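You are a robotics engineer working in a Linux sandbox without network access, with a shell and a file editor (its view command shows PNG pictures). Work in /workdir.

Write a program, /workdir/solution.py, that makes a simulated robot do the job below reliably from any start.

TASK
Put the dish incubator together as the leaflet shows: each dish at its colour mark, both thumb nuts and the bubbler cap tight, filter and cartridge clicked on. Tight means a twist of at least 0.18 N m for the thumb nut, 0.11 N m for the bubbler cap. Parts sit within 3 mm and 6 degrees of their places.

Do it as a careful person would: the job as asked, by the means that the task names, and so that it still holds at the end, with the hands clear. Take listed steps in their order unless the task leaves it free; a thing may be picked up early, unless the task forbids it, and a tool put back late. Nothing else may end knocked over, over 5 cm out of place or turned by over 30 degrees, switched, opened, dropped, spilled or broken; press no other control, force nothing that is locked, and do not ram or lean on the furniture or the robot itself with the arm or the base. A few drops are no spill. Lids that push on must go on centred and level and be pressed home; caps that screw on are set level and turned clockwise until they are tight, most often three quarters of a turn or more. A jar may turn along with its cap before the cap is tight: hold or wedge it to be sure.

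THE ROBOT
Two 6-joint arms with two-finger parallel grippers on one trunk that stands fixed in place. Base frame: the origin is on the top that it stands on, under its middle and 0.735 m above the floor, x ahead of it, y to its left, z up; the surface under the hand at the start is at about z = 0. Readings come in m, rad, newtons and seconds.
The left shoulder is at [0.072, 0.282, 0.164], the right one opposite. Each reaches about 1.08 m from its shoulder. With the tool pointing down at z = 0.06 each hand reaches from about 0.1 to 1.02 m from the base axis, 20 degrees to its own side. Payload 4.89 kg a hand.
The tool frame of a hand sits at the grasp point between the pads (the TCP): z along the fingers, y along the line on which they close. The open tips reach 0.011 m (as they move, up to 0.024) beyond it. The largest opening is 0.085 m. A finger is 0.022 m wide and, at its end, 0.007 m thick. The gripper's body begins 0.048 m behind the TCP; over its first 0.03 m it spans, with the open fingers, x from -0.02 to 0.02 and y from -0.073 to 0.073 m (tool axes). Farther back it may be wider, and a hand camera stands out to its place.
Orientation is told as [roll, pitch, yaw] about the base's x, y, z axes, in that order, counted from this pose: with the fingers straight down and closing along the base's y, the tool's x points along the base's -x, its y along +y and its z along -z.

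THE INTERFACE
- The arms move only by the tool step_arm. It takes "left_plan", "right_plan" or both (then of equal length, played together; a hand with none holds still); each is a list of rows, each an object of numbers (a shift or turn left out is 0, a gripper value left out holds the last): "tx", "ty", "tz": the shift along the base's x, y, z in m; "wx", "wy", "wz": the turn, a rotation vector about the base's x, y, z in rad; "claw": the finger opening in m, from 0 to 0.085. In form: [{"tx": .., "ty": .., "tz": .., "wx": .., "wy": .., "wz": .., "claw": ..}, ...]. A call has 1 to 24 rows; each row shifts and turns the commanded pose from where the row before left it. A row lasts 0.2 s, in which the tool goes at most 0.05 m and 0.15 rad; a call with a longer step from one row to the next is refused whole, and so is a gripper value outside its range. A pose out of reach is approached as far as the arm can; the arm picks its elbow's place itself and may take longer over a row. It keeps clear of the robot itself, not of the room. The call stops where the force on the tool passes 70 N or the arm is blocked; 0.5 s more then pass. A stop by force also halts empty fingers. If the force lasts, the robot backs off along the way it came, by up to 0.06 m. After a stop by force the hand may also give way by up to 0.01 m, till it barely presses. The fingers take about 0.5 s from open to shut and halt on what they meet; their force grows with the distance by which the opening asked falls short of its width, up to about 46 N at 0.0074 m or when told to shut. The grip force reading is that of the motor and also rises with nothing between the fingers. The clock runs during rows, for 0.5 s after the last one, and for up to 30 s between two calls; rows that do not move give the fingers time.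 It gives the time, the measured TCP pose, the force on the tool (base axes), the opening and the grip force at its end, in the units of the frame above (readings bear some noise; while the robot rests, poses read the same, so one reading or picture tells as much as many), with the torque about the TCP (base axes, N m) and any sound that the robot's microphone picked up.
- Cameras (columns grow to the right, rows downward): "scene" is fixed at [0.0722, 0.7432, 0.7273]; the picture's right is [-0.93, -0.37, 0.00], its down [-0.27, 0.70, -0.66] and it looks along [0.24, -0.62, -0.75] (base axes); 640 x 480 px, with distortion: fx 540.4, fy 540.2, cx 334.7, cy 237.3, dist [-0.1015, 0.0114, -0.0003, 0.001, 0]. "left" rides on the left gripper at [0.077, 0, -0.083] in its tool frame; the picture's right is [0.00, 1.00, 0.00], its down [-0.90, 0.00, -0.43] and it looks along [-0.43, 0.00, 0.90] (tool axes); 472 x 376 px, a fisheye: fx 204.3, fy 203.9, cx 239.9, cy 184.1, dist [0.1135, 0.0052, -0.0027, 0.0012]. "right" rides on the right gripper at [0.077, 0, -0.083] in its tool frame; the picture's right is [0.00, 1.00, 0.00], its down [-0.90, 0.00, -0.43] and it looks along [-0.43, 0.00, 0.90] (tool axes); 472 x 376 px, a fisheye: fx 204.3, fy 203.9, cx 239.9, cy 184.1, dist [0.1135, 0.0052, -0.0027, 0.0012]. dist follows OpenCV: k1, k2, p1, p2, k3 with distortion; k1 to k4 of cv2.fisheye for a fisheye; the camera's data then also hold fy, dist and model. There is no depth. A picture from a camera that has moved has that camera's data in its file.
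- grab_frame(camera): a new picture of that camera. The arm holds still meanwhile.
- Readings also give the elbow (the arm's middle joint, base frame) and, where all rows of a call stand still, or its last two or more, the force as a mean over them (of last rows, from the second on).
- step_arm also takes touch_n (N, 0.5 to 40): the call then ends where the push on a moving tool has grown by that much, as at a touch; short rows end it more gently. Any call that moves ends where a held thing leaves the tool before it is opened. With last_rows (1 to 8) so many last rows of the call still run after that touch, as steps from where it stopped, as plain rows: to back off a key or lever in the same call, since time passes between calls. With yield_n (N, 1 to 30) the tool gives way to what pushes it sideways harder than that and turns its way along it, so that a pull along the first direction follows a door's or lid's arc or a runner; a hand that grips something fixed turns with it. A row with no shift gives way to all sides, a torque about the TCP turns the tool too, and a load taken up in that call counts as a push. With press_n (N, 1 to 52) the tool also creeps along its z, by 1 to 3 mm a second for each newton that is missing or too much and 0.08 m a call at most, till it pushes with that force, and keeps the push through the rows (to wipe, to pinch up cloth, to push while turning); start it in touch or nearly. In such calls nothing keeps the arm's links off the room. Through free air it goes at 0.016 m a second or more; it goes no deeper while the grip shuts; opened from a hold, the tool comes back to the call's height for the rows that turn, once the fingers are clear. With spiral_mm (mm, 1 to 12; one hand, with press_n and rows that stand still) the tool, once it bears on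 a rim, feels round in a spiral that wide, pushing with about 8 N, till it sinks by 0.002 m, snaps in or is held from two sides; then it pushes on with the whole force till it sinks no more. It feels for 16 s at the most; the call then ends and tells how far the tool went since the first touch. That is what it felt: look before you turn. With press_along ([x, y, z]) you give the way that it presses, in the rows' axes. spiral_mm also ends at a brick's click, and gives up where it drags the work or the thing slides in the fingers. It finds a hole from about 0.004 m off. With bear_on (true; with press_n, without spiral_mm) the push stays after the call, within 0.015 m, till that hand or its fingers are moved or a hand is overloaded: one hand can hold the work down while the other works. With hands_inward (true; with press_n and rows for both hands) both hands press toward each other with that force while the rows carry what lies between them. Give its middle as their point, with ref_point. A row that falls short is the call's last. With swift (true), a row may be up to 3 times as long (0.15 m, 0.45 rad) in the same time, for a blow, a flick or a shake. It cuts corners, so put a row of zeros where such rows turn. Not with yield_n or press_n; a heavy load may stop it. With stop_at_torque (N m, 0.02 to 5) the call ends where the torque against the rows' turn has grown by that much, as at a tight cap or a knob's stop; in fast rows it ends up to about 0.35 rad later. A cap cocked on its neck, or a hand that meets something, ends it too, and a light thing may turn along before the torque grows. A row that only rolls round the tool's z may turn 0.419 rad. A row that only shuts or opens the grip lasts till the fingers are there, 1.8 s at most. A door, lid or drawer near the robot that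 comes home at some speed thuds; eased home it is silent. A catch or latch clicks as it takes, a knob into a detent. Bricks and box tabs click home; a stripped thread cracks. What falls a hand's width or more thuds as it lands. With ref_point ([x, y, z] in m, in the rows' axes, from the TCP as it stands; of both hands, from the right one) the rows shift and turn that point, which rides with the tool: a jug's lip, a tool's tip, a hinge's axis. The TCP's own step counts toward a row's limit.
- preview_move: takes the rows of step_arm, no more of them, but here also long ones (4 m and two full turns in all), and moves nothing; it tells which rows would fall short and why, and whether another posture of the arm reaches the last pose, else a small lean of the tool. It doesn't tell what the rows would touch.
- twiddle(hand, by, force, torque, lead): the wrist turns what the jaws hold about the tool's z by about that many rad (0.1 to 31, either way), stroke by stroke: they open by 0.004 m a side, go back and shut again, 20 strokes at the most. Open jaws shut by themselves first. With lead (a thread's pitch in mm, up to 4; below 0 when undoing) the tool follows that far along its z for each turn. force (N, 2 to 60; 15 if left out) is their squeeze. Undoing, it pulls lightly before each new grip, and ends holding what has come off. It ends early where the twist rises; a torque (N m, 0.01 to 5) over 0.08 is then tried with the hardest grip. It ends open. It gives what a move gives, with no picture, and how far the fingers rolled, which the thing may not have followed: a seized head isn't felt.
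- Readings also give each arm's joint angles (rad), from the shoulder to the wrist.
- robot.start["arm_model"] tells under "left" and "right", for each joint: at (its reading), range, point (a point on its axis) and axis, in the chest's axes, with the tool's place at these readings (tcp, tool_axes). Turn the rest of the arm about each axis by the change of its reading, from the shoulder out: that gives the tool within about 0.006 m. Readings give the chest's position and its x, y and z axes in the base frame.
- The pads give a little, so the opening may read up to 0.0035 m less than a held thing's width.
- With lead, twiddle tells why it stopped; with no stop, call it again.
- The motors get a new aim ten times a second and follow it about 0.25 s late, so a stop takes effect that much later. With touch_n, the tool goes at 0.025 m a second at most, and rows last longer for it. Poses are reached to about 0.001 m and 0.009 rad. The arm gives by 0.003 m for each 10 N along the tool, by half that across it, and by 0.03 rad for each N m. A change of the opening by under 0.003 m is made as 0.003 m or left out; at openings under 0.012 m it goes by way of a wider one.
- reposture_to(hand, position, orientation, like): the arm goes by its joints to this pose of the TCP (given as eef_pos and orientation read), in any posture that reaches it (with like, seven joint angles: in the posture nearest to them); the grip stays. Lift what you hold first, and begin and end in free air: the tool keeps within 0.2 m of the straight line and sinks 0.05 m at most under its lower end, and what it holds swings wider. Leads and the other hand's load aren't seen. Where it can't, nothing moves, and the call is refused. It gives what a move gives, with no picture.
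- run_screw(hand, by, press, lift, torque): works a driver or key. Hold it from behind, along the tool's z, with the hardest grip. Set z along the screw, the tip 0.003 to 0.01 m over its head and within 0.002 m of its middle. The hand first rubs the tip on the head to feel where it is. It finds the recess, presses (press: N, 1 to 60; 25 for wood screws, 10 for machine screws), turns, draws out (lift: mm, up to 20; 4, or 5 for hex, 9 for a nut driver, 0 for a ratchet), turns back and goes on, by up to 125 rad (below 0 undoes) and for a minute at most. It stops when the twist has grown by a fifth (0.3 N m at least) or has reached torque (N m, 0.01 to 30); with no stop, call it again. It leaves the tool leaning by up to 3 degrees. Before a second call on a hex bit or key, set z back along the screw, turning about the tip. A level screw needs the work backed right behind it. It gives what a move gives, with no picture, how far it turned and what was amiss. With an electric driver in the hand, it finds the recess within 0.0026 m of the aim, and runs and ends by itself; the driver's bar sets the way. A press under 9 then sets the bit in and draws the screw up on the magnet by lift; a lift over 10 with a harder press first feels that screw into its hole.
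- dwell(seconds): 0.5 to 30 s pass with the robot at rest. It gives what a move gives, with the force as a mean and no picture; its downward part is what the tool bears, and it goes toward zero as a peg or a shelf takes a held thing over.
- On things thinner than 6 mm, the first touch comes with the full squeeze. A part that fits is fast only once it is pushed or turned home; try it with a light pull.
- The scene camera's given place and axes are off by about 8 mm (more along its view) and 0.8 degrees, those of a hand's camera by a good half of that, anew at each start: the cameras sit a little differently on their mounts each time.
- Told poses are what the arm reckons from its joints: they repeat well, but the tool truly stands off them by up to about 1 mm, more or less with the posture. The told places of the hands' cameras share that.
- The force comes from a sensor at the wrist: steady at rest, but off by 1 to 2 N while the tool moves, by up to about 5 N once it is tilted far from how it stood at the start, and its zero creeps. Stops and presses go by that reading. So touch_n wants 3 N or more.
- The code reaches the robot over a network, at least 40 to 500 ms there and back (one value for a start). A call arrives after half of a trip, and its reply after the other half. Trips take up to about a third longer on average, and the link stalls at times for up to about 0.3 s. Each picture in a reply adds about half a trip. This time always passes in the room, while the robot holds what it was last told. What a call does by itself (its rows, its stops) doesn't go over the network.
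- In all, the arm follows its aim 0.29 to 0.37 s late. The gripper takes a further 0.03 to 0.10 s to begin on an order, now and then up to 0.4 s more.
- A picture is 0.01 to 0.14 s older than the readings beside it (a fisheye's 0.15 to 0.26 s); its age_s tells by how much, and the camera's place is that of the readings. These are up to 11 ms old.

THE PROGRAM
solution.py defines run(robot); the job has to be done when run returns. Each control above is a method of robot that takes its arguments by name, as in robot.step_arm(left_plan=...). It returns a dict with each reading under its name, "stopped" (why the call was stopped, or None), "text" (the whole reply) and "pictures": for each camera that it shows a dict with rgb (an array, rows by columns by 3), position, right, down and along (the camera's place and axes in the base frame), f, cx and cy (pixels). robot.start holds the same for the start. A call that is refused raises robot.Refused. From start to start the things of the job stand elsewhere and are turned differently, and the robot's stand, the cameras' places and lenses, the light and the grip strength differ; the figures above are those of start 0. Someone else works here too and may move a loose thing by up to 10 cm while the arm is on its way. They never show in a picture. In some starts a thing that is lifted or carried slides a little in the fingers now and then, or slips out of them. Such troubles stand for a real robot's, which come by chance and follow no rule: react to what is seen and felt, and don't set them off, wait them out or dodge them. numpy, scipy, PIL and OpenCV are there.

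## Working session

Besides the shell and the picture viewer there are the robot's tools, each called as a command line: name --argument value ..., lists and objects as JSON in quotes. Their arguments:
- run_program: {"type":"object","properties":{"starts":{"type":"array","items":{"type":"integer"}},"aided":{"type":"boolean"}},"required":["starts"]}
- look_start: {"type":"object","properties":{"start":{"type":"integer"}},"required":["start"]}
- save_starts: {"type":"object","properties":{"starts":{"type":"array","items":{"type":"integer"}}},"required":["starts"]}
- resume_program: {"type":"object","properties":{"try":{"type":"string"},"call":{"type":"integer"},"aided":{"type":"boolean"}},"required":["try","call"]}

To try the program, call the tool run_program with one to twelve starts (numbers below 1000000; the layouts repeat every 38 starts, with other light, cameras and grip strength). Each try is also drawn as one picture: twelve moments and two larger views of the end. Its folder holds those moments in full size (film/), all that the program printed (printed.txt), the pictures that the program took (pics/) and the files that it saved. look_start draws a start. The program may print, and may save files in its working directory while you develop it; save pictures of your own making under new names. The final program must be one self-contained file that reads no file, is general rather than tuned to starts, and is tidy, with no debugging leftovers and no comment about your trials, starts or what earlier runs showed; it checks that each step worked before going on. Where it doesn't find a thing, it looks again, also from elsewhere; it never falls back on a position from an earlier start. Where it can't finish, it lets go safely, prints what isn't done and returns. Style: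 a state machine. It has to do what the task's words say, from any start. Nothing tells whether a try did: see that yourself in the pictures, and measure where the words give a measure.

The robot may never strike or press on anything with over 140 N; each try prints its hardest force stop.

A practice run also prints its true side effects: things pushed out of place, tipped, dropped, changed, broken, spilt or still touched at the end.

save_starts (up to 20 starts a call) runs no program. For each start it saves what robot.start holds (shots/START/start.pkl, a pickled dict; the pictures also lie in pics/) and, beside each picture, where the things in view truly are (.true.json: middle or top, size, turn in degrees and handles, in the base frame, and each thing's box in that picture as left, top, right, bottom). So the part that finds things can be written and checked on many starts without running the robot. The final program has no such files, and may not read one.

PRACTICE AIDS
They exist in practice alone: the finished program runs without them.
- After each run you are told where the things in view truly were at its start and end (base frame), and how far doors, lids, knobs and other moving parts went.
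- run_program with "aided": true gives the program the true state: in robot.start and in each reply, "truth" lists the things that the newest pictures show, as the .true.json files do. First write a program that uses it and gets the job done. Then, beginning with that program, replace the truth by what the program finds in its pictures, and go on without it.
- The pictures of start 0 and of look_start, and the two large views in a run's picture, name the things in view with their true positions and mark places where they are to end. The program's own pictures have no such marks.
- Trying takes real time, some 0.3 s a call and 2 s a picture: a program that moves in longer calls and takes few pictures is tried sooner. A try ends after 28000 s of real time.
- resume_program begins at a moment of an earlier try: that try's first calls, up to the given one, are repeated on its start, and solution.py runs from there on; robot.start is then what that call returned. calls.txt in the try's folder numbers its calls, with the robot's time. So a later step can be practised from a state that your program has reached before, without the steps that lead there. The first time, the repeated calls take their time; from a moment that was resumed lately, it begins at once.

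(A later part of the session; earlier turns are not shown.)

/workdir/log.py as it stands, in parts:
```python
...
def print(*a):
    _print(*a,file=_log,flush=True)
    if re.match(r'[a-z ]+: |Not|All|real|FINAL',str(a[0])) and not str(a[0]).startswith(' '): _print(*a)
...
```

run_program --starts '[232,233,234,236,237,238,239,240,241,242,243,244]' --aided false

```text
start 232: the program ran to its end; ended at 1103 s after 430 calls; force stops 0; side effects: none; picture: runs/051_start232/film.png
truly, at the start (base frame, m): dish plate middle [0.267, 0.214, 0.015], turned -87.0 degrees; dish plate middle [0.204, 0.304, 0.015], turned 70.0 degrees; blue culture dish middle [0.233, -0.246, 0.015], turned -90.0 degrees; red culture dish middle [0.328, -0.177, 0.015], turned -15.0 degrees; green culture dish middle [0.298, -0.246, 0.015], turned -90.0 degrees; yellow culture dish middle [0.263, -0.177, 0.015], turned -92.0 degrees; chamber cover middle [0.436, 0.269, 0.037], turned -91.0 degrees; humidifier bottle middle [0.416, -0.138, 0.042], turned 36.0 degrees; thumb nut middle [0.219, -0.325, 0.015], turned -41.0 degrees; thumb nut middle [0.289, -0.367, 0.015], turned -152.0 degrees; bubbler cap middle [0.351, -0.305, 0.025], turned -177.0 degrees; gas filter middle [0.426, -0.202, 0.024], turned 63.0 degrees; carbon cartridge middle [0.467, -0.288, 0.021], turned 125.0 degrees; incubator leaflet middle [0.61, 0.006, 0.133], turned -90.0 degrees; incubator kit board middle [0.34, 0.008, 0.023], turned -90.0 degrees; incubator base middle [0.268, 0.009, 0.055], turned -90.0 degrees
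truly, at the end (base frame, m): dish plate middle [0.269, 0.105, 0.055], turned -91.0 degrees; dish plate middle [0.267, 0.018, 0.055], turned -91.0 degrees; blue culture dish middle [0.296, 0.104, 0.064], turned -66.0 degrees; red culture dish middle [0.294, 0.018, 0.064], turned 84.0 degrees; green culture dish middle [0.243, 0.105, 0.064], turned -32.0 degrees; yellow culture dish middle [0.242, 0.019, 0.064], turned 167.0 degrees; chamber cover middle [0.268, 0.062, 0.077], turned -90.0 degrees; humidifier bottle middle [0.297, -0.081, 0.082], turned 0.0 degrees; thumb nut middle [0.312, 0.061, 0.093], turned 38.0 degrees; thumb nut middle [0.224, 0.062, 0.093], turned -127.0 degrees; bubbler cap middle [0.297, -0.081, 0.099], turned 44.0 degrees; gas filter middle [0.297, -0.081, 0.137], turned 72.0 degrees; carbon cartridge middle [0.227, -0.088, 0.077], turned 98.0 degrees
All done.

start 233: the program ran to its end; ended at 1261 s after 446 calls; force stops 0; side effects: none; picture: runs/051_start233/film.png
truly, at the start (base frame, m): dish plate middle [0.319, 0.387, 0.013], turned -107.0 degrees; dish plate middle [0.443, 0.12, 0.015], turned -81.0 degrees; blue culture dish middle [0.25, -0.299, 0.015], turned 86.0 degrees; red culture dish middle [0.339, -0.198, 0.015], turned -27.0 degrees; green culture dish middle [0.325, -0.293, 0.015], turned 81.0 degrees; yellow culture dish middle [0.26, -0.197, 0.015], turned -86.0 degrees; chamber cover middle [0.407, 0.252, 0.037], turned -86.0 degrees; humidifier bottle middle [0.475, -0.009, 0.042], turned 130.0 degrees; thumb nut middle [0.255, -0.386, 0.015], turned -140.0 degrees; thumb nut middle [0.303, -0.361, 0.015], turned -110.0 degrees; bubbler cap middle [0.481, -0.299, 0.025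], turned -13.0 degrees; gas filter middle [0.395, -0.292, 0.024], turned 170.0 degrees; carbon cartridge middle [0.61, -0.276, 0.013], turned 174.0 degrees; incubator leaflet middle [0.622, 0.015, 0.133], turned -86.0 degrees; incubator kit board middle [0.353, -0.001, 0.023], turned -86.0 degrees
truly, at the end (base frame, m): dish plate middle [0.281, 0.002, 0.055], turned -86.0 degrees; dish plate middle [0.275, 0.088, 0.055], turned -86.0 degrees; blue culture dish middle [0.301, 0.09, 0.064], turned 111.0 degrees; red culture dish middle [0.307, 0.004, 0.064], turned -59.0 degrees; green culture dish middle [0.249, 0.087, 0.064], turned 166.0 degrees; yellow culture dish middle [0.255, 0.001, 0.064], turned 179.0 degrees; chamber cover middle [0.278, 0.046, 0.077], turned -87.0 degrees; humidifier bottle middle [0.316, -0.093, 0.082], turned 93.0 degrees; thumb nut middle [0.321, 0.049, 0.093], turned -150.0 degrees; thumb nut middle [0.233, 0.043, 0.093], turned -92.0 degrees; bubbler cap middle [0.316, -0.093, 0.099], turned 138.0 degrees; gas filter middle [0.316, -0.093, 0.137], turned -110.0 degrees; carbon cartridge middle [0.247, -0.106, 0.077], turned 150.0 degrees
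All done.

start 234: the program ran to its end; ended at 1225 s after 437 calls; force stops 0; side effects: none; picture: runs/051_start234/film.png
truly, at the start (base frame, m): dish plate middle [0.25, 0.217, 0.015], turned -85.0 degrees; dish plate middle [0.228, 0.375, 0.015], turned -79.0 degrees; blue culture dish middle [0.232, -0.244, 0.015], turned -88.0 degrees; red culture dish middle [0.295, -0.177, 0.015], turned -88.0 degrees; green culture dish middle [0.297, -0.242, 0.015], turned -88.0 degrees; yellow culture dish middle [0.23, -0.179, 0.015], turned -88.0 degrees; chamber cover middle [0.393, 0.265, 0.037], turned -88.0 degrees; humidifier bottle middle [0.348, -0.365, 0.042], turned -1.0 degrees; thumb nut middle [0.234, -0.311, 0.015], turned -88.0 degrees; thumb nut middle [0.286, -0.322, 0.015], turned 104.0 degrees; bubbler cap middle [0.426, -0.346, 0.025], turned 135.0 degrees; gas filter middle [0.446, -0.283, 0.024], turned 25.0 degrees; carbon cartridge middle [0.461, -0.208, 0.021], turned 178.0 degrees; incubator leaflet middle [0.6, 0.021, 0.133], turned -88.0 degrees; incubator kit board middle [0.33, 0.014, 0.023], turned -88.0 degrees; incubator base middle [0.258, 0.012, 0.055], turned -88.0 degrees
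truly, at the end (base frame, m): dish plate middle [0.255, 0.107, 0.055], turned -88.0 degrees; dish plate middle [0.258, 0.02, 0.055], turned -88.0 degrees; blue culture dish middle [0.28, 0.109, 0.064], turned -46.0 degrees; red culture dish middle [0.285, 0.021, 0.064], turned -89.0 degrees; green culture dish middle [0.229, 0.106, 0.064], turned -73.0 degrees; yellow culture dish middle [0.232, 0.02, 0.064], turned 172.0 degrees; chamber cover middle [0.256, 0.063, 0.077], turned -88.0 degrees; humidifier bottle middle [0.291, -0.077, 0.082], turned 2.0 degrees; thumb nut middle [0.3, 0.065, 0.093], turned -91.0 degrees; thumb nut middle [0.212, 0.063, 0.093], turned 39.0 degrees; bubbler cap middle [0.291, -0.077, 0.099], turned -123.0 degrees; gas filter middle [0.291, -0.077, 0.137], turned 50.0 degrees; carbon cartridge middle [0.221, -0.087, 0.077], turned 122.0 degrees
All done.

start 236: the program ran to its end; ended at 1560 s after 547 calls; force stops 0; side effects: none; picture: runs/051_start236/film.png
truly, at the start (base frame, m): dish plate middle [0.439, 0.031, 0.015], turned 62.0 degrees; dish plate middle [0.28, 0.309, 0.015], turned 31.0 degrees; blue culture dish middle [0.208, -0.171, 0.015], turned -99.0 degrees; red culture dish middle [0.331, -0.113, 0.015], turned -159.0 degrees; green culture dish middle [0.272, -0.181, 0.015], turned -99.0 degrees; yellow culture dish middle [0.218, -0.107, 0.015], turned -99.0 degrees; chamber cover middle [0.55, 0.335, 0.037], turned 167.0 degrees; humidifier bottle middle [0.211, -0.288, 0.042], turned 12.0 degrees; thumb nut middle [0.197, -0.237, 0.015], turned -99.0 degrees; thumb nut middle [0.261, -0.247, 0.015], turned -99.0 degrees; bubbler cap middle [0.406, -0.248, 0.025], turned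 -9.0 degrees; gas filter middle [0.339, -0.192, 0.024], turned -99.0 degrees; carbon cartridge middle [0.577, -0.264, 0.013], turned -27.0 degrees; incubator leaflet middle [0.618, 0.021, 0.133], turned -99.0 degrees
truly, at the end (base frame, m): dish plate middle [0.282, 0.085, 0.055], turned 80.0 degrees; dish plate middle [0.297, 0.17, 0.055], turned -98.0 degrees; blue culture dish middle [0.323, 0.165, 0.064], turned -92.0 degrees; red culture dish middle [0.307, 0.081, 0.064], turned -149.0 degrees; green culture dish middle [0.271, 0.174, 0.064], turned -32.0 degrees; yellow culture dish middle [0.257, 0.09, 0.064], turned -50.0 degrees; chamber cover middle [0.29, 0.126, 0.077], turned 81.0 degrees; humidifier bottle middle [0.297, -0.018, 0.082], turned 81.0 degrees; thumb nut middle [0.333, 0.12, 0.093], turned -59.0 degrees; thumb nut middle [0.246, 0.134, 0.093], turned -23.0 degrees; bubbler cap middle [0.297, -0.018, 0.099], turned -137.0 degrees; gas filter middle [0.297, -0.018, 0.137], turned -79.0 degrees; carbon cartridge middle [0.227, -0.015, 0.077], turned -91.0 degrees
yellow dish: it slipped out of the fingers
All done.

start 237: the program ran to its end; ended at 1237 s after 475 calls; force stops 0; side effects: none; picture: runs/051_start237/film.png
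truly, at the start (base frame, m): dish plate middle [0.308, 0.247, 0.015], turned -95.0 degrees; dish plate middle [0.343, 0.431, 0.013], turned 10.0 degrees; blue culture dish middle [0.185, -0.214, 0.015], turned 47.0 degrees; red culture dish middle [0.285, -0.149, 0.015], turned -98.0 degrees; green culture dish middle [0.283, -0.201, 0.015], turned 179.0 degrees; yellow culture dish middle [0.22, -0.139, 0.015], turned -98.0 degrees; chamber cover middle [0.459, 0.172, 0.037], turned 78.0 degrees; humidifier bottle middle [0.468, -0.021, 0.042], turned -103.0 degrees; thumb nut middle [0.221, -0.339, 0.011], turned -47.0 degrees; thumb nut middle [0.265, -0.279, 0.015], turned -98.0 degrees; bubbler cap middle [0.363, -0.335, 0.025], turned 79.0 degrees; gas filter middle [0.342, -0.223, 0.024], turned -98.0 degrees; carbon cartridge middle [0.533, -0.253, 0.013], turned -147.0 degrees; incubator leaflet middle [0.619, -0.006, 0.133], turned -98.0 degrees; incubator kit board middle [0.352, 0.033, 0.023], turned -98.0 degrees
truly, at the end (base frame, m): dish plate middle [0.294, 0.137, 0.055], turned -99.0 degrees; dish plate middle [0.282, 0.053, 0.055], turned -99.0 degrees; blue culture dish middle [0.32, 0.133, 0.064], turned 74.0 degrees; red culture dish middle [0.308, 0.049, 0.064], turned -170.0 degrees; green culture dish middle [0.269, 0.141, 0.064], turned -170.0 degrees; yellow culture dish middle [0.257, 0.056, 0.064], turned -49.0 degrees; chamber cover middle [0.289, 0.096, 0.077], turned 81.0 degrees; humidifier bottle middle [0.298, -0.049, 0.082], turned -98.0 degrees; thumb nut middle [0.245, 0.101, 0.093], turned -38.0 degrees; thumb nut middle [0.332, 0.089, 0.093], turned -91.0 degrees; bubbler cap middle [0.298, -0.049, 0.099], turned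 -68.0 degrees; gas filter middle [0.298, -0.049, 0.137], turned -80.0 degrees; carbon cartridge middle [0.227, -0.047, 0.077], turned 175.0 degrees
thumb nut: the left hand did not get where it was sent: stopped in row 11 (left hand): the held thing left the tool; the commanded pose is now the measured one
bottle: it is no longer where it was seen
All done.

start 238: the program ran to its end; ended at 1239 s after 461 calls; force stops 0; side effects: none; picture: runs/051_start238/film.png
truly, at the start (base frame, m): dish plate middle [0.357, 0.058, 0.015], turned 112.0 degrees; dish plate middle [0.112, 0.215, 0.015], turned 175.0 degrees; blue culture dish middle [0.257, -0.317, 0.015], turned 110.0 degrees; red culture dish middle [0.303, -0.235, 0.015], turned -162.0 degrees; green culture dish middle [0.325, -0.311, 0.015], turned -77.0 degrees; yellow culture dish middle [0.247, -0.263, 0.015], turned -77.0 degrees; chamber cover middle [0.315, 0.206, 0.037], turned -77.0 degrees; humidifier bottle middle [0.382, -0.078, 0.042], turned 153.0 degrees; thumb nut middle [0.29, -0.447, 0.015], turned 179.0 degrees; thumb nut middle [0.303, -0.373, 0.015], turned -158.0 degrees; bubbler cap middle [0.499, -0.382, 0.025], turned -37.0 degrees; gas filter middle [0.384, -0.283, 0.024], turned 42.0 degrees; carbon cartridge middle [0.518, -0.297, 0.021], turned 16.0 degrees; incubator leaflet middle [0.567, 0.008, 0.133], turned -77.0 degrees; incubator kit board middle [0.305, -0.054, 0.023], turned -77.0 degrees; incubator base middle [0.235, -0.07, 0.055], turned -77.0 degrees
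truly, at the end (base frame, m): dish plate middle [0.233, -0.062, 0.055], turned -76.0 degrees; dish plate middle [0.212, 0.021, 0.055], turned -77.0 degrees; blue culture dish middle [0.237, 0.027, 0.064], turned 99.0 degrees; red culture dish middle [0.258, -0.055, 0.064], turned 152.0 degrees; green culture dish middle [0.187, 0.014, 0.064], turned -46.0 degrees; yellow culture dish middle [0.207, -0.069, 0.064], turned -22.0 degrees; chamber cover middle [0.223, -0.021, 0.077], turned -77.0 degrees; humidifier bottle middle [0.285, -0.151, 0.082], turned 105.0 degrees; thumb nut middle [0.18, -0.03, 0.093], turned -120.0 degrees; thumb nut middle [0.265, -0.01, 0.093], turned 158.0 degrees; bubbler cap middle [0.285, -0.151, 0.099], turned 133.0 degrees; gas filter middle [0.285, -0.151, 0.137], turned 115.0 degrees; carbon cartridge middle [0.22, -0.175, 0.077], turned 170.0 degrees
bubbler cap: it is no longer where it was seen
All done.

start 239: the program ran to its end; ended at 1338 s after 497 calls; force stops 0; side effects: none; picture: runs/051_start239/film.png
truly, at the start (base frame, m): dish plate middle [0.351, -0.016, 0.015], turned -174.0 degrees; dish plate middle [0.169, 0.278, 0.015], turned -92.0 degrees; blue culture dish middle [0.187, -0.284, 0.015], turned -86.0 degrees; red culture dish middle [0.248, -0.215, 0.015], turned -86.0 degrees; green culture dish middle [0.252, -0.28, 0.015], turned -86.0 degrees; yellow culture dish middle [0.183, -0.219, 0.015], turned -86.0 degrees; chamber cover middle [0.331, 0.259, 0.037], turned 82.0 degrees; humidifier bottle middle [0.504, -0.352, 0.018], turned 83.0 degrees; thumb nut middle [0.211, -0.358, 0.015], turned 172.0 degrees; thumb nut middle [0.256, -0.347, 0.015], turned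 -86.0 degrees; bubbler cap middle [0.324, -0.373, 0.025], turned -117.0 degrees; gas filter middle [0.332, -0.282, 0.024], turned -30.0 degrees; carbon cartridge middle [0.418, -0.292, 0.021], turned 59.0 degrees; incubator leaflet middle [0.548, -0.061, 0.133], turned -87.0 degrees; incubator kit board middle [0.277, -0.023, 0.023], turned -86.0 degrees; incubator base middle [0.205, -0.028, 0.055], turned -86.0 degrees
truly, at the end (base frame, m): dish plate middle [0.204, -0.019, 0.055], turned 94.0 degrees; dish plate middle [0.199, 0.068, 0.055], turned 93.0 degrees; blue culture dish middle [0.225, 0.07, 0.064], turned -84.0 degrees; red culture dish middle [0.23, -0.017, 0.064], turned 18.0 degrees; green culture dish middle [0.172, 0.067, 0.064], turned 13.0 degrees; yellow culture dish middle [0.178, -0.02, 0.064], turned -34.0 degrees; chamber cover middle [0.202, 0.025, 0.077], turned -86.0 degrees; humidifier bottle middle [0.241, -0.115, 0.082], turned -87.0 degrees; thumb nut middle [0.245, 0.028, 0.093], turned 164.0 degrees; thumb nut middle [0.158, 0.022, 0.093], turned -61.0 degrees; bubbler cap middle [0.241, -0.115, 0.099], turned 29.0 degrees; gas filter middle [0.241, -0.115, 0.137], turned 29.0 degrees; carbon cartridge middle [0.171, -0.127, 0.077], turned 177.0 degrees
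All done.

start 240: the program ran to its end; ended at 1177 s after 458 calls; force stops 0; side effects: none; picture: runs/051_start240/film.png
truly, at the start (base frame, m): dish plate middle [0.185, 0.209, 0.015], turned -12.0 degrees; dish plate middle [0.23, 0.352, 0.015], turned -148.0 degrees; blue culture dish middle [0.244, -0.28, 0.015], turned -87.0 degrees; red culture dish middle [0.295, -0.216, 0.015], turned -12.0 degrees; green culture dish middle [0.309, -0.277, 0.015], turned -87.0 degrees; yellow culture dish middle [0.241, -0.215, 0.015], turned -87.0 degrees; chamber cover middle [0.438, 0.292, 0.036], turned -88.0 degrees; humidifier bottle middle [0.461, 0.006, 0.042], turned 67.0 degrees; thumb nut middle [0.252, -0.391, 0.015], turned 160.0 degrees; thumb nut middle [0.323, -0.362, 0.015], turned -79.0 degrees; bubbler cap middle [0.493, -0.334, 0.025], turned -131.0 degrees; gas filter middle [0.362, -0.298, 0.024], turned 106.0 degrees; carbon cartridge middle [0.416, -0.301, 0.021], turned -134.0 degrees; incubator leaflet middle [0.606, -0.008, 0.133], turned -87.0 degrees; incubator kit board middle [0.337, -0.02, 0.023], turned -87.0 degrees; incubator base middle [0.265, -0.024, 0.055], turned -87.0 degrees
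truly, at the end (base frame, m): dish plate middle [0.26, 0.071, 0.055], turned -87.0 degrees; dish plate middle [0.264, -0.016, 0.055], turned 93.0 degrees; blue culture dish middle [0.286, 0.072, 0.064], turned -101.0 degrees; red culture dish middle [0.29, -0.014, 0.064], turned -60.0 degrees; green culture dish middle [0.234, 0.069, 0.064], turned -59.0 degrees; yellow culture dish middle [0.239, -0.017, 0.064], turned 164.0 degrees; chamber cover middle [0.263, 0.029, 0.077], turned 93.0 degrees; humidifier bottle middle [0.3, -0.111, 0.082], turned 3.0 degrees; thumb nut middle [0.306, 0.03, 0.093], turned 116.0 degrees; thumb nut middle [0.218, 0.026, 0.093], turned -3.0 degrees; bubbler cap middle [0.3, -0.111, 0.099], turned -159.0 degrees; gas filter middle [0.3, -0.111, 0.137], turned 116.0 degrees; carbon cartridge middle [0.232, -0.123, 0.078], turned -129.0 degrees
red dish: the fingers did not close on it
All done.

start 241: the program ran to its end; ended at 1152 s after 444 calls; force stops 0; side effects: none; picture: runs/051_start241/film.png
truly, at the start (base frame, m): dish plate middle [0.304, 0.159, 0.015], turned -95.0 degrees; dish plate middle [0.32, 0.346, 0.013], turned 27.0 degrees; blue culture dish middle [0.213, -0.293, 0.015], turned -98.0 degrees; red culture dish middle [0.286, -0.237, 0.015], turned -98.0 degrees; green culture dish middle [0.278, -0.301, 0.015], turned -98.0 degrees; yellow culture dish middle [0.222, -0.228, 0.015], turned -98.0 degrees; chamber cover middle [0.485, 0.266, 0.037], turned -165.0 degrees; humidifier bottle middle [0.416, -0.021, 0.042], turned -97.0 degrees; thumb nut middle [0.204, -0.359, 0.015], turned -98.0 degrees; thumb nut middle [0.248, -0.349, 0.015], turned -168.0 degrees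; bubbler cap middle [0.297, -0.387, 0.025], turned 162.0 degrees; gas filter middle [0.345, -0.31, 0.024], turned -98.0 degrees; carbon cartridge middle [0.398, -0.314, 0.021], turned 131.0 degrees; incubator leaflet middle [0.62, -0.08, 0.133], turned -97.0 degrees; incubator kit board middle [0.351, -0.054, 0.023], turned -98.0 degrees; incubator base middle [0.28, -0.044, 0.055], turned -98.0 degrees
truly, at the end (base frame, m): dish plate middle [0.292, 0.051, 0.055], turned -97.0 degrees; dish plate middle [0.282, -0.035, 0.055], turned 82.0 degrees; blue culture dish middle [0.318, 0.048, 0.064], turned -86.0 degrees; red culture dish middle [0.307, -0.039, 0.064], turned -106.0 degrees; green culture dish middle [0.266, 0.054, 0.064], turned -122.0 degrees; yellow culture dish middle [0.256, -0.032, 0.064], turned 167.0 degrees; chamber cover middle [0.286, 0.007, 0.077], turned 82.0 degrees; humidifier bottle middle [0.298, -0.136, 0.082], turned 172.0 degrees; thumb nut middle [0.33, 0.002, 0.093], turned -1.0 degrees; thumb nut middle [0.243, 0.013, 0.093], turned 162.0 degrees; bubbler cap middle [0.298, -0.136, 0.099], turned -32.0 degrees; gas filter middle [0.298, -0.136, 0.137], turned -55.0 degrees; carbon cartridge middle [0.227, -0.135, 0.077], turned 92.0 degrees
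All done.

start 242: the program ran to its end; ended at 1187 s after 450 calls; force stops 0; side effects: none; picture: runs/051_start242/film.png
truly, at the start (base frame, m): dish plate middle [0.434, -0.062, 0.015], turned 112.0 degrees; dish plate middle [0.151, 0.23, 0.015], turned -130.0 degrees; blue culture dish middle [0.29, -0.396, 0.015], turned 3.0 degrees; red culture dish middle [0.341, -0.301, 0.015], turned -78.0 degrees; green culture dish middle [0.355, -0.365, 0.015], turned -78.0 degrees; yellow culture dish middle [0.259, -0.333, 0.015], turned -21.0 degrees; chamber cover middle [0.14, 0.084, 0.037], turned -172.0 degrees; humidifier bottle middle [0.471, -0.134, 0.042], turned 154.0 degrees; thumb nut middle [0.314, -0.47, 0.015], turned 112.0 degrees; thumb nut middle [0.357, -0.448, 0.015], turned 129.0 degrees; bubbler cap middle [0.498, -0.427, 0.025], turned 156.0 degrees; gas filter middle [0.421, -0.35, 0.024], turned -78.0 degrees; carbon cartridge middle [0.529, -0.31, 0.021], turned 176.0 degrees; incubator leaflet middle [0.603, -0.05, 0.133], turned -78.0 degrees; incubator kit board middle [0.34, -0.107, 0.023], turned -78.0 degrees; incubator base middle [0.269, -0.123, 0.055], turned -78.0 degrees
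truly, at the end (base frame, m): dish plate middle [0.267, -0.114, 0.055], turned -77.0 degrees; dish plate middle [0.247, -0.03, 0.055], turned -77.0 degrees; blue culture dish middle [0.273, -0.025, 0.064], turned -41.0 degrees; red culture dish middle [0.292, -0.109, 0.064], turned 29.0 degrees; green culture dish middle [0.222, -0.036, 0.064], turned -12.0 degrees; yellow culture dish middle [0.241, -0.12, 0.064], turned 33.0 degrees; chamber cover middle [0.258, -0.072, 0.077], turned 103.0 degrees; humidifier bottle middle [0.318, -0.204, 0.082], turned 103.0 degrees; thumb nut middle [0.3, -0.063, 0.093], turned -117.0 degrees; thumb nut middle [0.215, -0.082, 0.093], turned 95.0 degrees; bubbler cap middle [0.318, -0.204, 0.099], turned -65.0 degrees; gas filter middle [0.318, -0.204, 0.137], turned -43.0 degrees; carbon cartridge middle [0.252, -0.227, 0.078], turned 154.0 degrees
All done.

start 243: the program ran to its end; ended at 1384 s after 486 calls; force stops 0; side effects: none; picture: runs/051_start243/film.png
truly, at the start (base frame, m): dish plate middle [0.422, 0.148, 0.015], turned 66.0 degrees; dish plate middle [0.263, 0.387, 0.015], turned 178.0 degrees; blue culture dish middle [0.166, -0.184, 0.015], turned -131.0 degrees; red culture dish middle [0.254, -0.138, 0.015], turned -99.0 degrees; green culture dish middle [0.244, -0.202, 0.015], turned -99.0 degrees; yellow culture dish middle [0.189, -0.128, 0.015], turned -99.0 degrees; chamber cover middle [0.441, 0.378, 0.037], turned 76.0 degrees; humidifier bottle middle [0.033, -0.277, 0.034], turned 28.0 degrees; thumb nut middle [0.197, -0.312, 0.015], turned 159.0 degrees; thumb nut middle [0.234, -0.268, 0.015], turned -99.0 degrees; bubbler cap middle [0.362, -0.256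, 0.025], turned -53.0 degrees; gas filter middle [0.305, -0.187, 0.024], turned -15.0 degrees; carbon cartridge middle [0.35, -0.205, 0.021], turned 148.0 degrees; incubator leaflet middle [0.589, 0.003, 0.133], turned -99.0 degrees; incubator kit board middle [0.322, 0.044, 0.023], turned -99.0 degrees; incubator base middle [0.251, 0.055, 0.055], turned -99.0 degrees
truly, at the end (base frame, m): dish plate middle [0.251, 0.063, 0.055], turned 81.0 degrees; dish plate middle [0.264, 0.149, 0.055], turned 82.0 degrees; blue culture dish middle [0.29, 0.144, 0.064], turned -80.0 degrees; red culture dish middle [0.277, 0.059, 0.064], turned -62.0 degrees; green culture dish middle [0.239, 0.152, 0.064], turned 52.0 degrees; yellow culture dish middle [0.226, 0.067, 0.064], turned -48.0 degrees; chamber cover middle [0.258, 0.106, 0.077], turned -99.0 degrees; humidifier bottle middle [0.267, -0.039, 0.082], turned -98.0 degrees; thumb nut middle [0.215, 0.113, 0.093], turned 176.0 degrees; thumb nut middle [0.302, 0.1, 0.093], turned -81.0 degrees; bubbler cap middle [0.267, -0.039, 0.099], turned 94.0 degrees; gas filter middle [0.267, -0.039, 0.137], turned 56.0 degrees; carbon cartridge middle [0.196, -0.036, 0.077], turned -90.0 degrees
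thumb nut: the left hand did not get where it was sent: stopped in row 4 (left hand): the held thing left the tool; the commanded pose is now the measured one
All done.

start 244: the program ran to its end; ended at 1288 s after 440 calls; force stops 0; side effects: none; picture: runs/051_start244/film.png
truly, at the start (base frame, m): dish plate middle [0.233, 0.084, 0.015], turned -77.0 degrees; dish plate middle [0.202, 0.248, 0.015], turned 2.0 degrees; blue culture dish middle [0.289, -0.409, 0.015], turned -10.0 degrees; red culture dish middle [0.334, -0.299, 0.015], turned -80.0 degrees; green culture dish middle [0.345, -0.363, 0.015], turned -80.0 degrees; yellow culture dish middle [0.27, -0.31, 0.015], turned -80.0 degrees; chamber cover middle [0.368, 0.153, 0.037], turned -80.0 degrees; humidifier bottle middle [0.452, -0.102, 0.042], turned -77.0 degrees; thumb nut middle [0.302, -0.475, 0.015], turned 105.0 degrees; thumb nut middle [0.356, -0.429, 0.015], turned -80.0 degrees; bubbler cap middle [0.509, -0.415, 0.025], turned 0.0 degrees; gas filter middle [0.401, -0.338, 0.024], turned -82.0 degrees; carbon cartridge middle [0.459, -0.348, 0.021], turned -66.0 degrees; incubator leaflet middle [0.607, -0.051, 0.133], turned -80.0 degrees; incubator kit board middle [0.341, -0.105, 0.023], turned -80.0 degrees; incubator base middle [0.27, -0.117, 0.055], turned -80.0 degrees
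truly, at the end (base frame, m): dish plate middle [0.253, -0.024, 0.055], turned -80.0 degrees; dish plate middle [0.268, -0.108, 0.055], turned -80.0 degrees; blue culture dish middle [0.279, -0.019, 0.064], turned 37.0 degrees; red culture dish middle [0.293, -0.103, 0.064], turned 27.0 degrees; green culture dish middle [0.226, -0.027, 0.064], turned -16.0 degrees; yellow culture dish middle [0.243, -0.113, 0.064], turned -30.0 degrees; chamber cover middle [0.261, -0.066, 0.077], turned -80.0 degrees; humidifier bottle middle [0.316, -0.2, 0.082], turned -80.0 degrees; thumb nut middle [0.304, -0.059, 0.093], turned -178.0 degrees; thumb nut middle [0.218, -0.074, 0.093], turned -36.0 degrees; bubbler cap middle [0.316, -0.2, 0.099], turned -22.0 degrees; gas filter middle [0.316, -0.2, 0.137], turned -51.0 degrees; carbon cartridge middle [0.248, -0.221, 0.078], turned -50.0 degrees
red dish: the right hand met something on its way down
All done.
```

View /workdir/runs/051_start236/film.png

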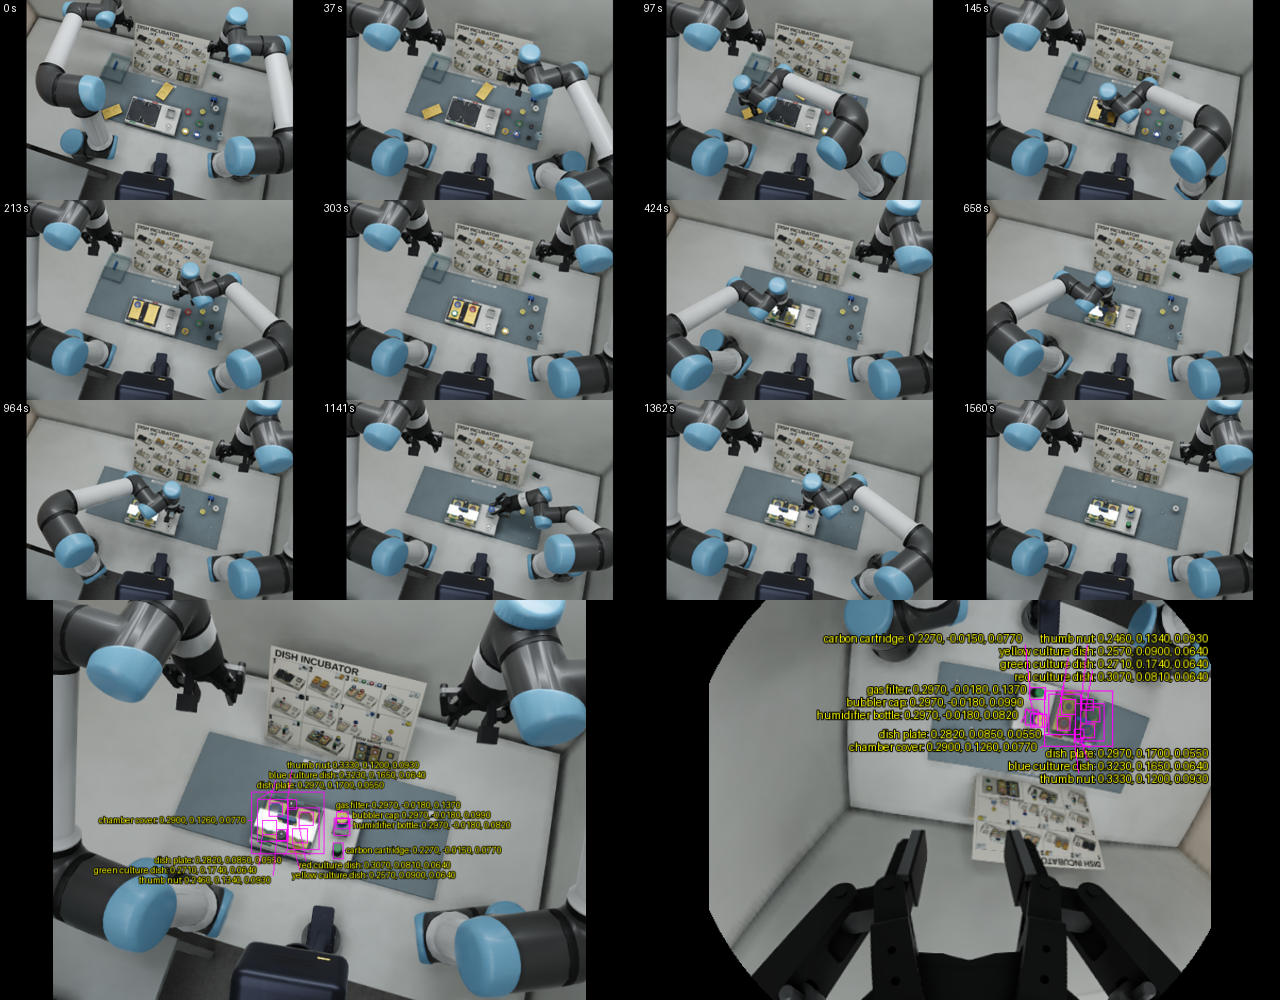

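```bash
cd /workdir && ls runs/051_start236 runs/051_start236/film | head -40; head -c 1500 runs/051_start236/calls.txt; echo; grep -n -i -E "twiddle|torque|click|thud" runs/051_start236/calls.txt | cut -c1-260 | head -40
```

```text
runs/051_start236:
calls.txt
film
film.png
pics
printed.txt
solution.py

runs/051_start236/film:
00_0s.png
01_37s.png
02_97s.png
03_145s.png
04_213s.png
05_303s.png
06_424s.png
07_658s.png
08_964s.png
09_1141s.png
10_1362s.png
11_1560s.png
1 3.8 s step_arm
2 6.7 s step_arm
3 6.8 s grab_frame
4 7.1 s grab_frame
5 8.8 s preview_move
6 12.3 s step_arm
7 12.4 s grab_frame
8 12.7 s preview_move
9 15.8 s step_arm
10 16.0 s grab_frame
11 16.3 s preview_move
12 19.9 s step_arm
13 20.1 s grab_frame
14 20.4 s preview_move
15 24.1 s step_arm
16 24.3 s grab_frame
17 26.4 s preview_move
18 32.0 s step_arm
19 33.1 s step_arm
20 33.3 s preview_move
21 36.7 s step_arm
22 36.9 s grab_frame
23 37.2 s preview_move
24 40.3 s step_arm
25 40.4 s grab_frame
26 40.8 s preview_move
27 44.4 s step_arm
28 44.6 s grab_frame
29 44.9 s preview_move
30 48.6 s step_arm
31 48.8 s grab_frame
32 75.0 s preview_move
33 80.2 s step_arm
34 80.4 s preview_move
35 84.5 s step_arm
36 84.7 s grab_frame
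37 85.3 s preview_move
38 89.4 s step_arm
39 89.6 s preview_move
40 89.8 s preview_move
41 90.0 s preview_move
42 91.7 s step_arm
43 97.4 s step_arm
44 99.0 s step_arm
45 99.2 s grab_frame
46 100.8 s step_arm
47 104.0 s step_arm
48 106.1 s step_arm
49 106.4 s preview_move
50 112.0 s step_arm
51 112.2 s grab_frame
52 113.7 s step_arm
53 114.9 s step_arm
54 120.3 s step_arm
55 121.9 s step_arm
56 123.6 s step_arm
57 123.8 s grab_frame
58 124.1 s preview_move
59 127.0 s step_arm
60 128.7 s step_arm
61 128.8 s grab_frame
62 129.5 s preview_move
63 129.8 s preview_move
64 130.0 s preview_move
65 131.7 s step_arm
66 135.1 s step_arm
67 135.3 s grab_frame
68 137.0 s step_arm
69 140.2 s step_arm
70 141.9 s step_arm
71 142.1 s preview_move
72 145.4 s step_arm
73 
277:277 528.4 s twiddle
279:279 571.9 s twiddle
281:281 614.7 s twiddle
283:283 657.6 s twiddle
285:285 671.1 s twiddle
322:322 773.2 s twiddle
324:324 816.7 s twiddle
326:326 858.8 s twiddle
328:328 911.1 s twiddle
430:430 1249.2 s twiddle
432:432 1293.0 s twiddle
434:434 1307.5 s twiddle
```

```bash
cd /workdir && cat > /tmp/chk.py <<'EOF'
import numpy as np
# base (x,y,turn or None), plates(2 with turn), blue, red, green, yellow, cover(turn), bottle, nuts(2), cartridge
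D={
232:((.268,.009,-90),[(.269,.105,-91),(.267,.018,-91)],(.296,.104),(.294,.018),(.243,.105),(.242,.019),(.268,.062,-90),(.297,-.081),[(.312,.061),(.224,.062)],(.227,-.088)),
233:((None,None,-86),[(.275,.088,-86),(.281,.002,-86)],(.301,.09),(.307,.004),(.249,.087),(.255,.001),(.278,.046,-87),(.316,-.093),[(.321,.049),(.233,.043)],(.247,-.106)),
234:((.258,.012,-88),[(.255,.107,-88),(.258,.02,-88)],(.28,.109),(.285,.021),(.229,.106),(.232,.02),(.256,.063,-88),(.291,-.077),[(.3,.065),(.212,.063)],(.221,-.087)),
236:((None,None,-99),[(.297,.17,-98),(.282,.085,80)],(.323,.165),(.307,.081),(.271,.174),(.257,.09),(.29,.126,81),(.297,-.018),[(.333,.12),(.246,.134)],(.227,-.015)),
237:((None,None,-98),[(.294,.137,-99),(.282,.053,-99)],(.32,.133),(.308,.049),(.269,.141),(.257,.056),(.289,.096,81),(.298,-.049),[(.332,.089),(.245,.101)],(.227,-.047)),
238:((.235,-.07,-77),[(.212,.021,-77),(.233,-.062,-76)],(.237,.027),(.258,-.055),(.187,.014),(.207,-.069),(.223,-.021,-77),(.285,-.151),[(.265,-.01),(.18,-.03)],(.22,-.175)),
239:((.205,-.028,-86),[(.199,.068,93),(.204,-.019,94)],(.225,.07),(.23,-.017),(.172,.067),(.178,-.02),(.202,.025,-86),(.241,-.115),[(.245,.028),(.158,.022)],(.171,-.127)),
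240:((.265,-.024,-87),[(.26,.071,-87),(.264,-.016,93)],(.286,.072),(.29,-.014),(.234,.069),(.239,-.017),(.263,.029,93),(.3,-.111),[(.306,.03),(.218,.026)],(.232,-.123)),
241:((.28,-.044,-98),[(.292,.051,-97),(.282,-.035,82)],(.318,.048),(.307,-.039),(.266,.054),(.256,-.032),(.286,.007,82),(.298,-.136),[(.33,.002),(.243,.013)],(.227,-.135)),
242:((.269,-.123,-78),[(.247,-.03,-77),(.267,-.114,-77)],(.273,-.025),(.292,-.109),(.222,-.036),(.241,-.12),(.258,-.072,103),(.318,-.204),[(.3,-.063),(.215,-.082)],(.252,-.227)),
243:((.251,.055,-99),[(.264,.149,82),(.251,.063,81)],(.29,.144),(.277,.059),(.239,.152),(.226,.067),(.258,.106,-99),(.267,-.039),[(.302,.1),(.215,.113)],(.196,-.036)),
244:((.27,-.117,-80),[(.253,-.024,-80),(.268,-.108,-80)],(.279,-.019),(.293,-.103),(.226,-.027),(.243,-.113),(.261,-.066,-80),(.316,-.2),[(.304,-.059),(.218,-.074)],(.248,-.221)),
}
L={}
for s,(b,pl,bl,r,g,y,c,bo,n,ca) in D.items():
    P=np.array([pl[0][:2],pl[1][:2],bl,r,g,y,c[:2],bo,n[0],n[1],ca])
    a=np.radians(b[2]+90); R=np.array([[np.cos(a),-np.sin(a)],[np.sin(a),np.cos(a)]])
    L[s]=((P-(b[:2] if b[0] is not None else 0))@R*1000, b[0] is not None, max(abs((t-b[2]+90)%180-90) for t in (pl[0][2],pl[1][2],c[2])))
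M=np.mean([l for l,k,_ in L.values() if k],0); print(M.round(1))
for s,(l,k,t) in L.items():
    e=l-M
    if not k: e-=e.mean(0)
    print(s,'base known' if k else 'base fitted','max dev mm',np.linalg.norm(e,axis=1).max().round(1),'max turn',t)
EOF
python3 /tmp/chk.py; grep -n -i -E "twiddle|click|\"text\"" solution.py; cmp solution.py runs/051_start236/solution.py && echo same
```

```text
[[ -0.7  95.2]
 [ -0.3   8.7]
 [ 25.5  95.2]
 [ 25.8   8.9]
 [-26.8  95. ]
 [-26.2   8.7]
 [ -0.2  51.9]
 [ 30.3 -89.6]
 [ 43.4  52.1]
 [-44.2  52. ]
 [-39.6 -97.8]]
232 base known max dev mm 2.5 max turn 1
233 base fitted max dev mm 1.9 max turn 1
234 base known max dev mm 1.7 max turn 0
236 base fitted max dev mm 1.6 max turn 1
237 base fitted max dev mm 1.7 max turn 1
238 base known max dev mm 2.6 max turn 1
239 base known max dev mm 2.1 max turn 1
240 base known max dev mm 1.6 max turn 0
241 base known max dev mm 1.4 max turn 1
242 base known max dev mm 1.6 max turn 1
243 base known max dev mm 1.5 max turn 1
244 base known max dev mm 1.5 max turn 0
839:        return "fall short" not in reply["text"]
1746:    clicked on, or left as it is. On its way to that rest it meets what guides it at the height
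2163:                return self.choose if step.done else self.screw if step.pitch else self.click
2191:            reply = self.link.call("twiddle", hand=arm.side, by=3 * np.pi, torque=step.twist, lead=step.pitch)
2202:    def click(self):
2213:            raise Trouble("it did not click")
same
```

```bash
cd /workdir && sed -n 2120,2265p solution.py
```

```text
        if moved > 15 * MM:
            raise Trouble("its place has moved")
        return self.seat

    def seat(self):
        """Lower the item by feel until it rests in its place, and let go.

        It may have slid in the fingers unseen, so a touch well under the highest one counts as well.
        """
        grasp, step = self.grasp, self.step
        highest = step.rim * MM + grasp.slid
        grasp.arm.move(shifted(grasp.place.tool, (step.entry + 20) * MM * Z))
        for height, square in self.tries():
            highest = max(highest, height * square)
            if not grasp.arm.holds(grasp.handle):
                raise Trouble("it slipped out of the fingers")
            if height < min(highest - step.rim / 2 * MM, MOST_SLIDE):
                break
        else:
            raise Trouble("it does not go in")
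        self.let_go()
        step.item, step.turns, grasp.item.seated = grasp.item, 0, True
        rest = step.rest(self.world)
        step.item.pose = shifted(rest, (step.item.pose - rest)[:3, 3] * (0.5, 0.5, 0))
        return self.check

    def put_aside(self):
        """Set the item down on the spot that its grasp names."""
        grasp = self.grasp
        self.carry_over(grasp.margin)
        grasp.arm.feel(shifted(grasp.place.tool, -6 * MM * Z))
        self.let_go()
        return self.choose

    def check(self):
        """Look from above whether the item has come to rest in its place."""
        step, item = self.step, self.step.item
        if step.loose or length(yaw_and_lean(self.arm.pose)[1]) > 20 * DEG:
            self.stand_over(item)
        for side in (0, 3, 4):
            view = self.look_at(item.key, (0.2, 0.24), side) if side else self.eyes.look(self.arm)
            if self.sits_right(step, view):
                step.done = not step.loose
                return self.choose if step.done else self.screw if step.pitch else self.click
        if item.part is CAP and view and appearance(CAP, item.pose, view, self.eyes.screens(item))[1] > 0.4:
            return self.straighten
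        self.undo(step)
        raise Trouble("it does not sit right")

    def straighten(self):
        """Right a cocked nut or cap: grip it from two sides in turn, and feel it down onto its thread."""
        step, tool = self.step, self.take_again()
        arm, key = self.arm, step.item.key
        quarter = -np.copysign(np.pi / 2, wrap(yaw_and_lean(tool)[0] - arm.pan(tool)))
        for angle in (0, quarter):
            arm.move(rigid(key, turn(angle * Z)) @ shifted(tool, -key))
            arm.set_fingers(step.part.handle.shut)
            arm.press(9, 4)
            arm.press(9, 4, spiral_mm=4)
            arm.ease_off()
            arm.set_fingers(self.grasp.pick.opening)
        self.leave(tool)
        step.item.pose, step.turns = shifted(step.item.pose, step.sunk() * Z), 0
        raise Trouble("it sat askew")

    def screw(self):
        """Turn a nut or the cap clockwise until it takes the twist."""
        step, tool = self.step, self.take_again()
        arm, due, tight = self.arm, step.loose / step.pitch, False
        while not tight and step.turns < due + 3:
            arm.shift_to((step.item.pose @ inverse(self.grasp.hold))[:3, 3])
            reply = self.link.call("twiddle", hand=arm.side, by=3 * np.pi, torque=step.twist, lead=step.pitch)
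            before, tight = step.sunk(), "torque asked" in str(reply["stopped"])
            step.turns += max(reply["fingers rolled"] / (2 * np.pi), 0.2)
            step.item.pose = shifted(step.item.pose, (before - step.sunk()) * Z)
        self.leave(tool)
        if not tight:
            self.undo(step)
            raise Trouble("it did not get tight")
        step.done = step.turns > due / 3
        return self.choose if step.done else self.straighten

    def click(self):
        """Push the filter or the cartridge down, harder and harder, until it is heard to snap on."""
        step, tool = self.step, self.take_again()
        self.arm.set_fingers(step.part.handle.shut)
        for force in (20, 32, 43, 52):
            self.arm.press(force, 10)
            if "snap" in self.link.sounds:
                break
        self.leave(tool)
        if "snap" not in self.link.sounds:
            self.undo(step)
            raise Trouble("it did not click")
        step.item.pose = shifted(step.item.pose, -step.loose * MM * Z)
        step.done = True
        return self.choose

    def recover(self):
        """Get the hand empty and clear, so that the step can begin again."""
        arm, grasp = self.arm, self.grasp
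        if not self.steps:
            return self.survey
        self.world.upset.add(self.step.part)
        carrier = self.step.carrier
        self.in_doubt = self.step.covered or ([carrier] if carrier and self.holding and not carrier.loose else ())
        if self.holding and not arm.holds(grasp.handle):
            self.holding = False
            grasp.item.pose = arm.pose @ grasp.hold
            self.forget(grasp.item)
        if self.holding and np.allclose(arm.pose, grasp.pick.tool, atol=(0.05, 0.05, 0.05, 3 * MM)):
            grasp.place = grasp.pick
            self.world.bumps.append(grasp.pick.tool)
            self.let_go()
        if self.holding:
            grasp.item.pose = grasp.pick.tool @ grasp.hold
            if not any(map(self.can_do, self.world.asides(grasp.item, [grasp], None))):
                grasp.place = grasp.pick
            return self.put_aside
        if arm.opening < self.step.part.handle.width + 4 * MM:
            arm.set_fingers(self.step.part.handle.width + 10 * MM)
        if not self.world.is_free(arm, arm.pose, arm.opening):
            arm.rise()
        if arm.links(arm.pose)[2] < 0:
            self.park(arm)
        return self.choose

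    def give_up(self):
        """Set down what the hand still holds, right where it is."""
        with contextlib.suppress(Trouble):
            if self.holding:
                self.arm.feel(shifted(self.arm.pose, -self.arm.pose[2, 3] * Z), step=3 * MM)
                self.let_go()
        return self.finish

    def finish(self):
        """Take the hands clear and tell what is left undone."""
        for arm in self.arms_in_turn():
            with contextlib.suppress(Trouble):
                self.park(arm)
        undone = [step.part.name for step in self.steps if not step.done] if self.steps else ["everything"]
        print("Not done: " + ", ".join(undone) if undone else "All done.")


def run(robot):
    Job(robot).run()
```

```bash
cd /workdir && python3 - <<'EOF'
from PIL import Image, ImageDraw
import glob
S=[232,233,234,236,237,238,239,240,241,242,243,244]
W=Image.new('RGB',(4*480,3*360))
for i,s in enumerate(S):
    f=sorted(glob.glob(f'runs/051_start{s}/film/*.png'))[-1]
    im=Image.open(f).convert('RGB').resize((480,360)); ImageDraw.Draw(im).text((5,5),str(s),fill=(255,255,0))
    W.paste(im,((i%4)*480,(i//4)*360))
W.save('view/final051.png')
EOF
```

```text
(no output)
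```

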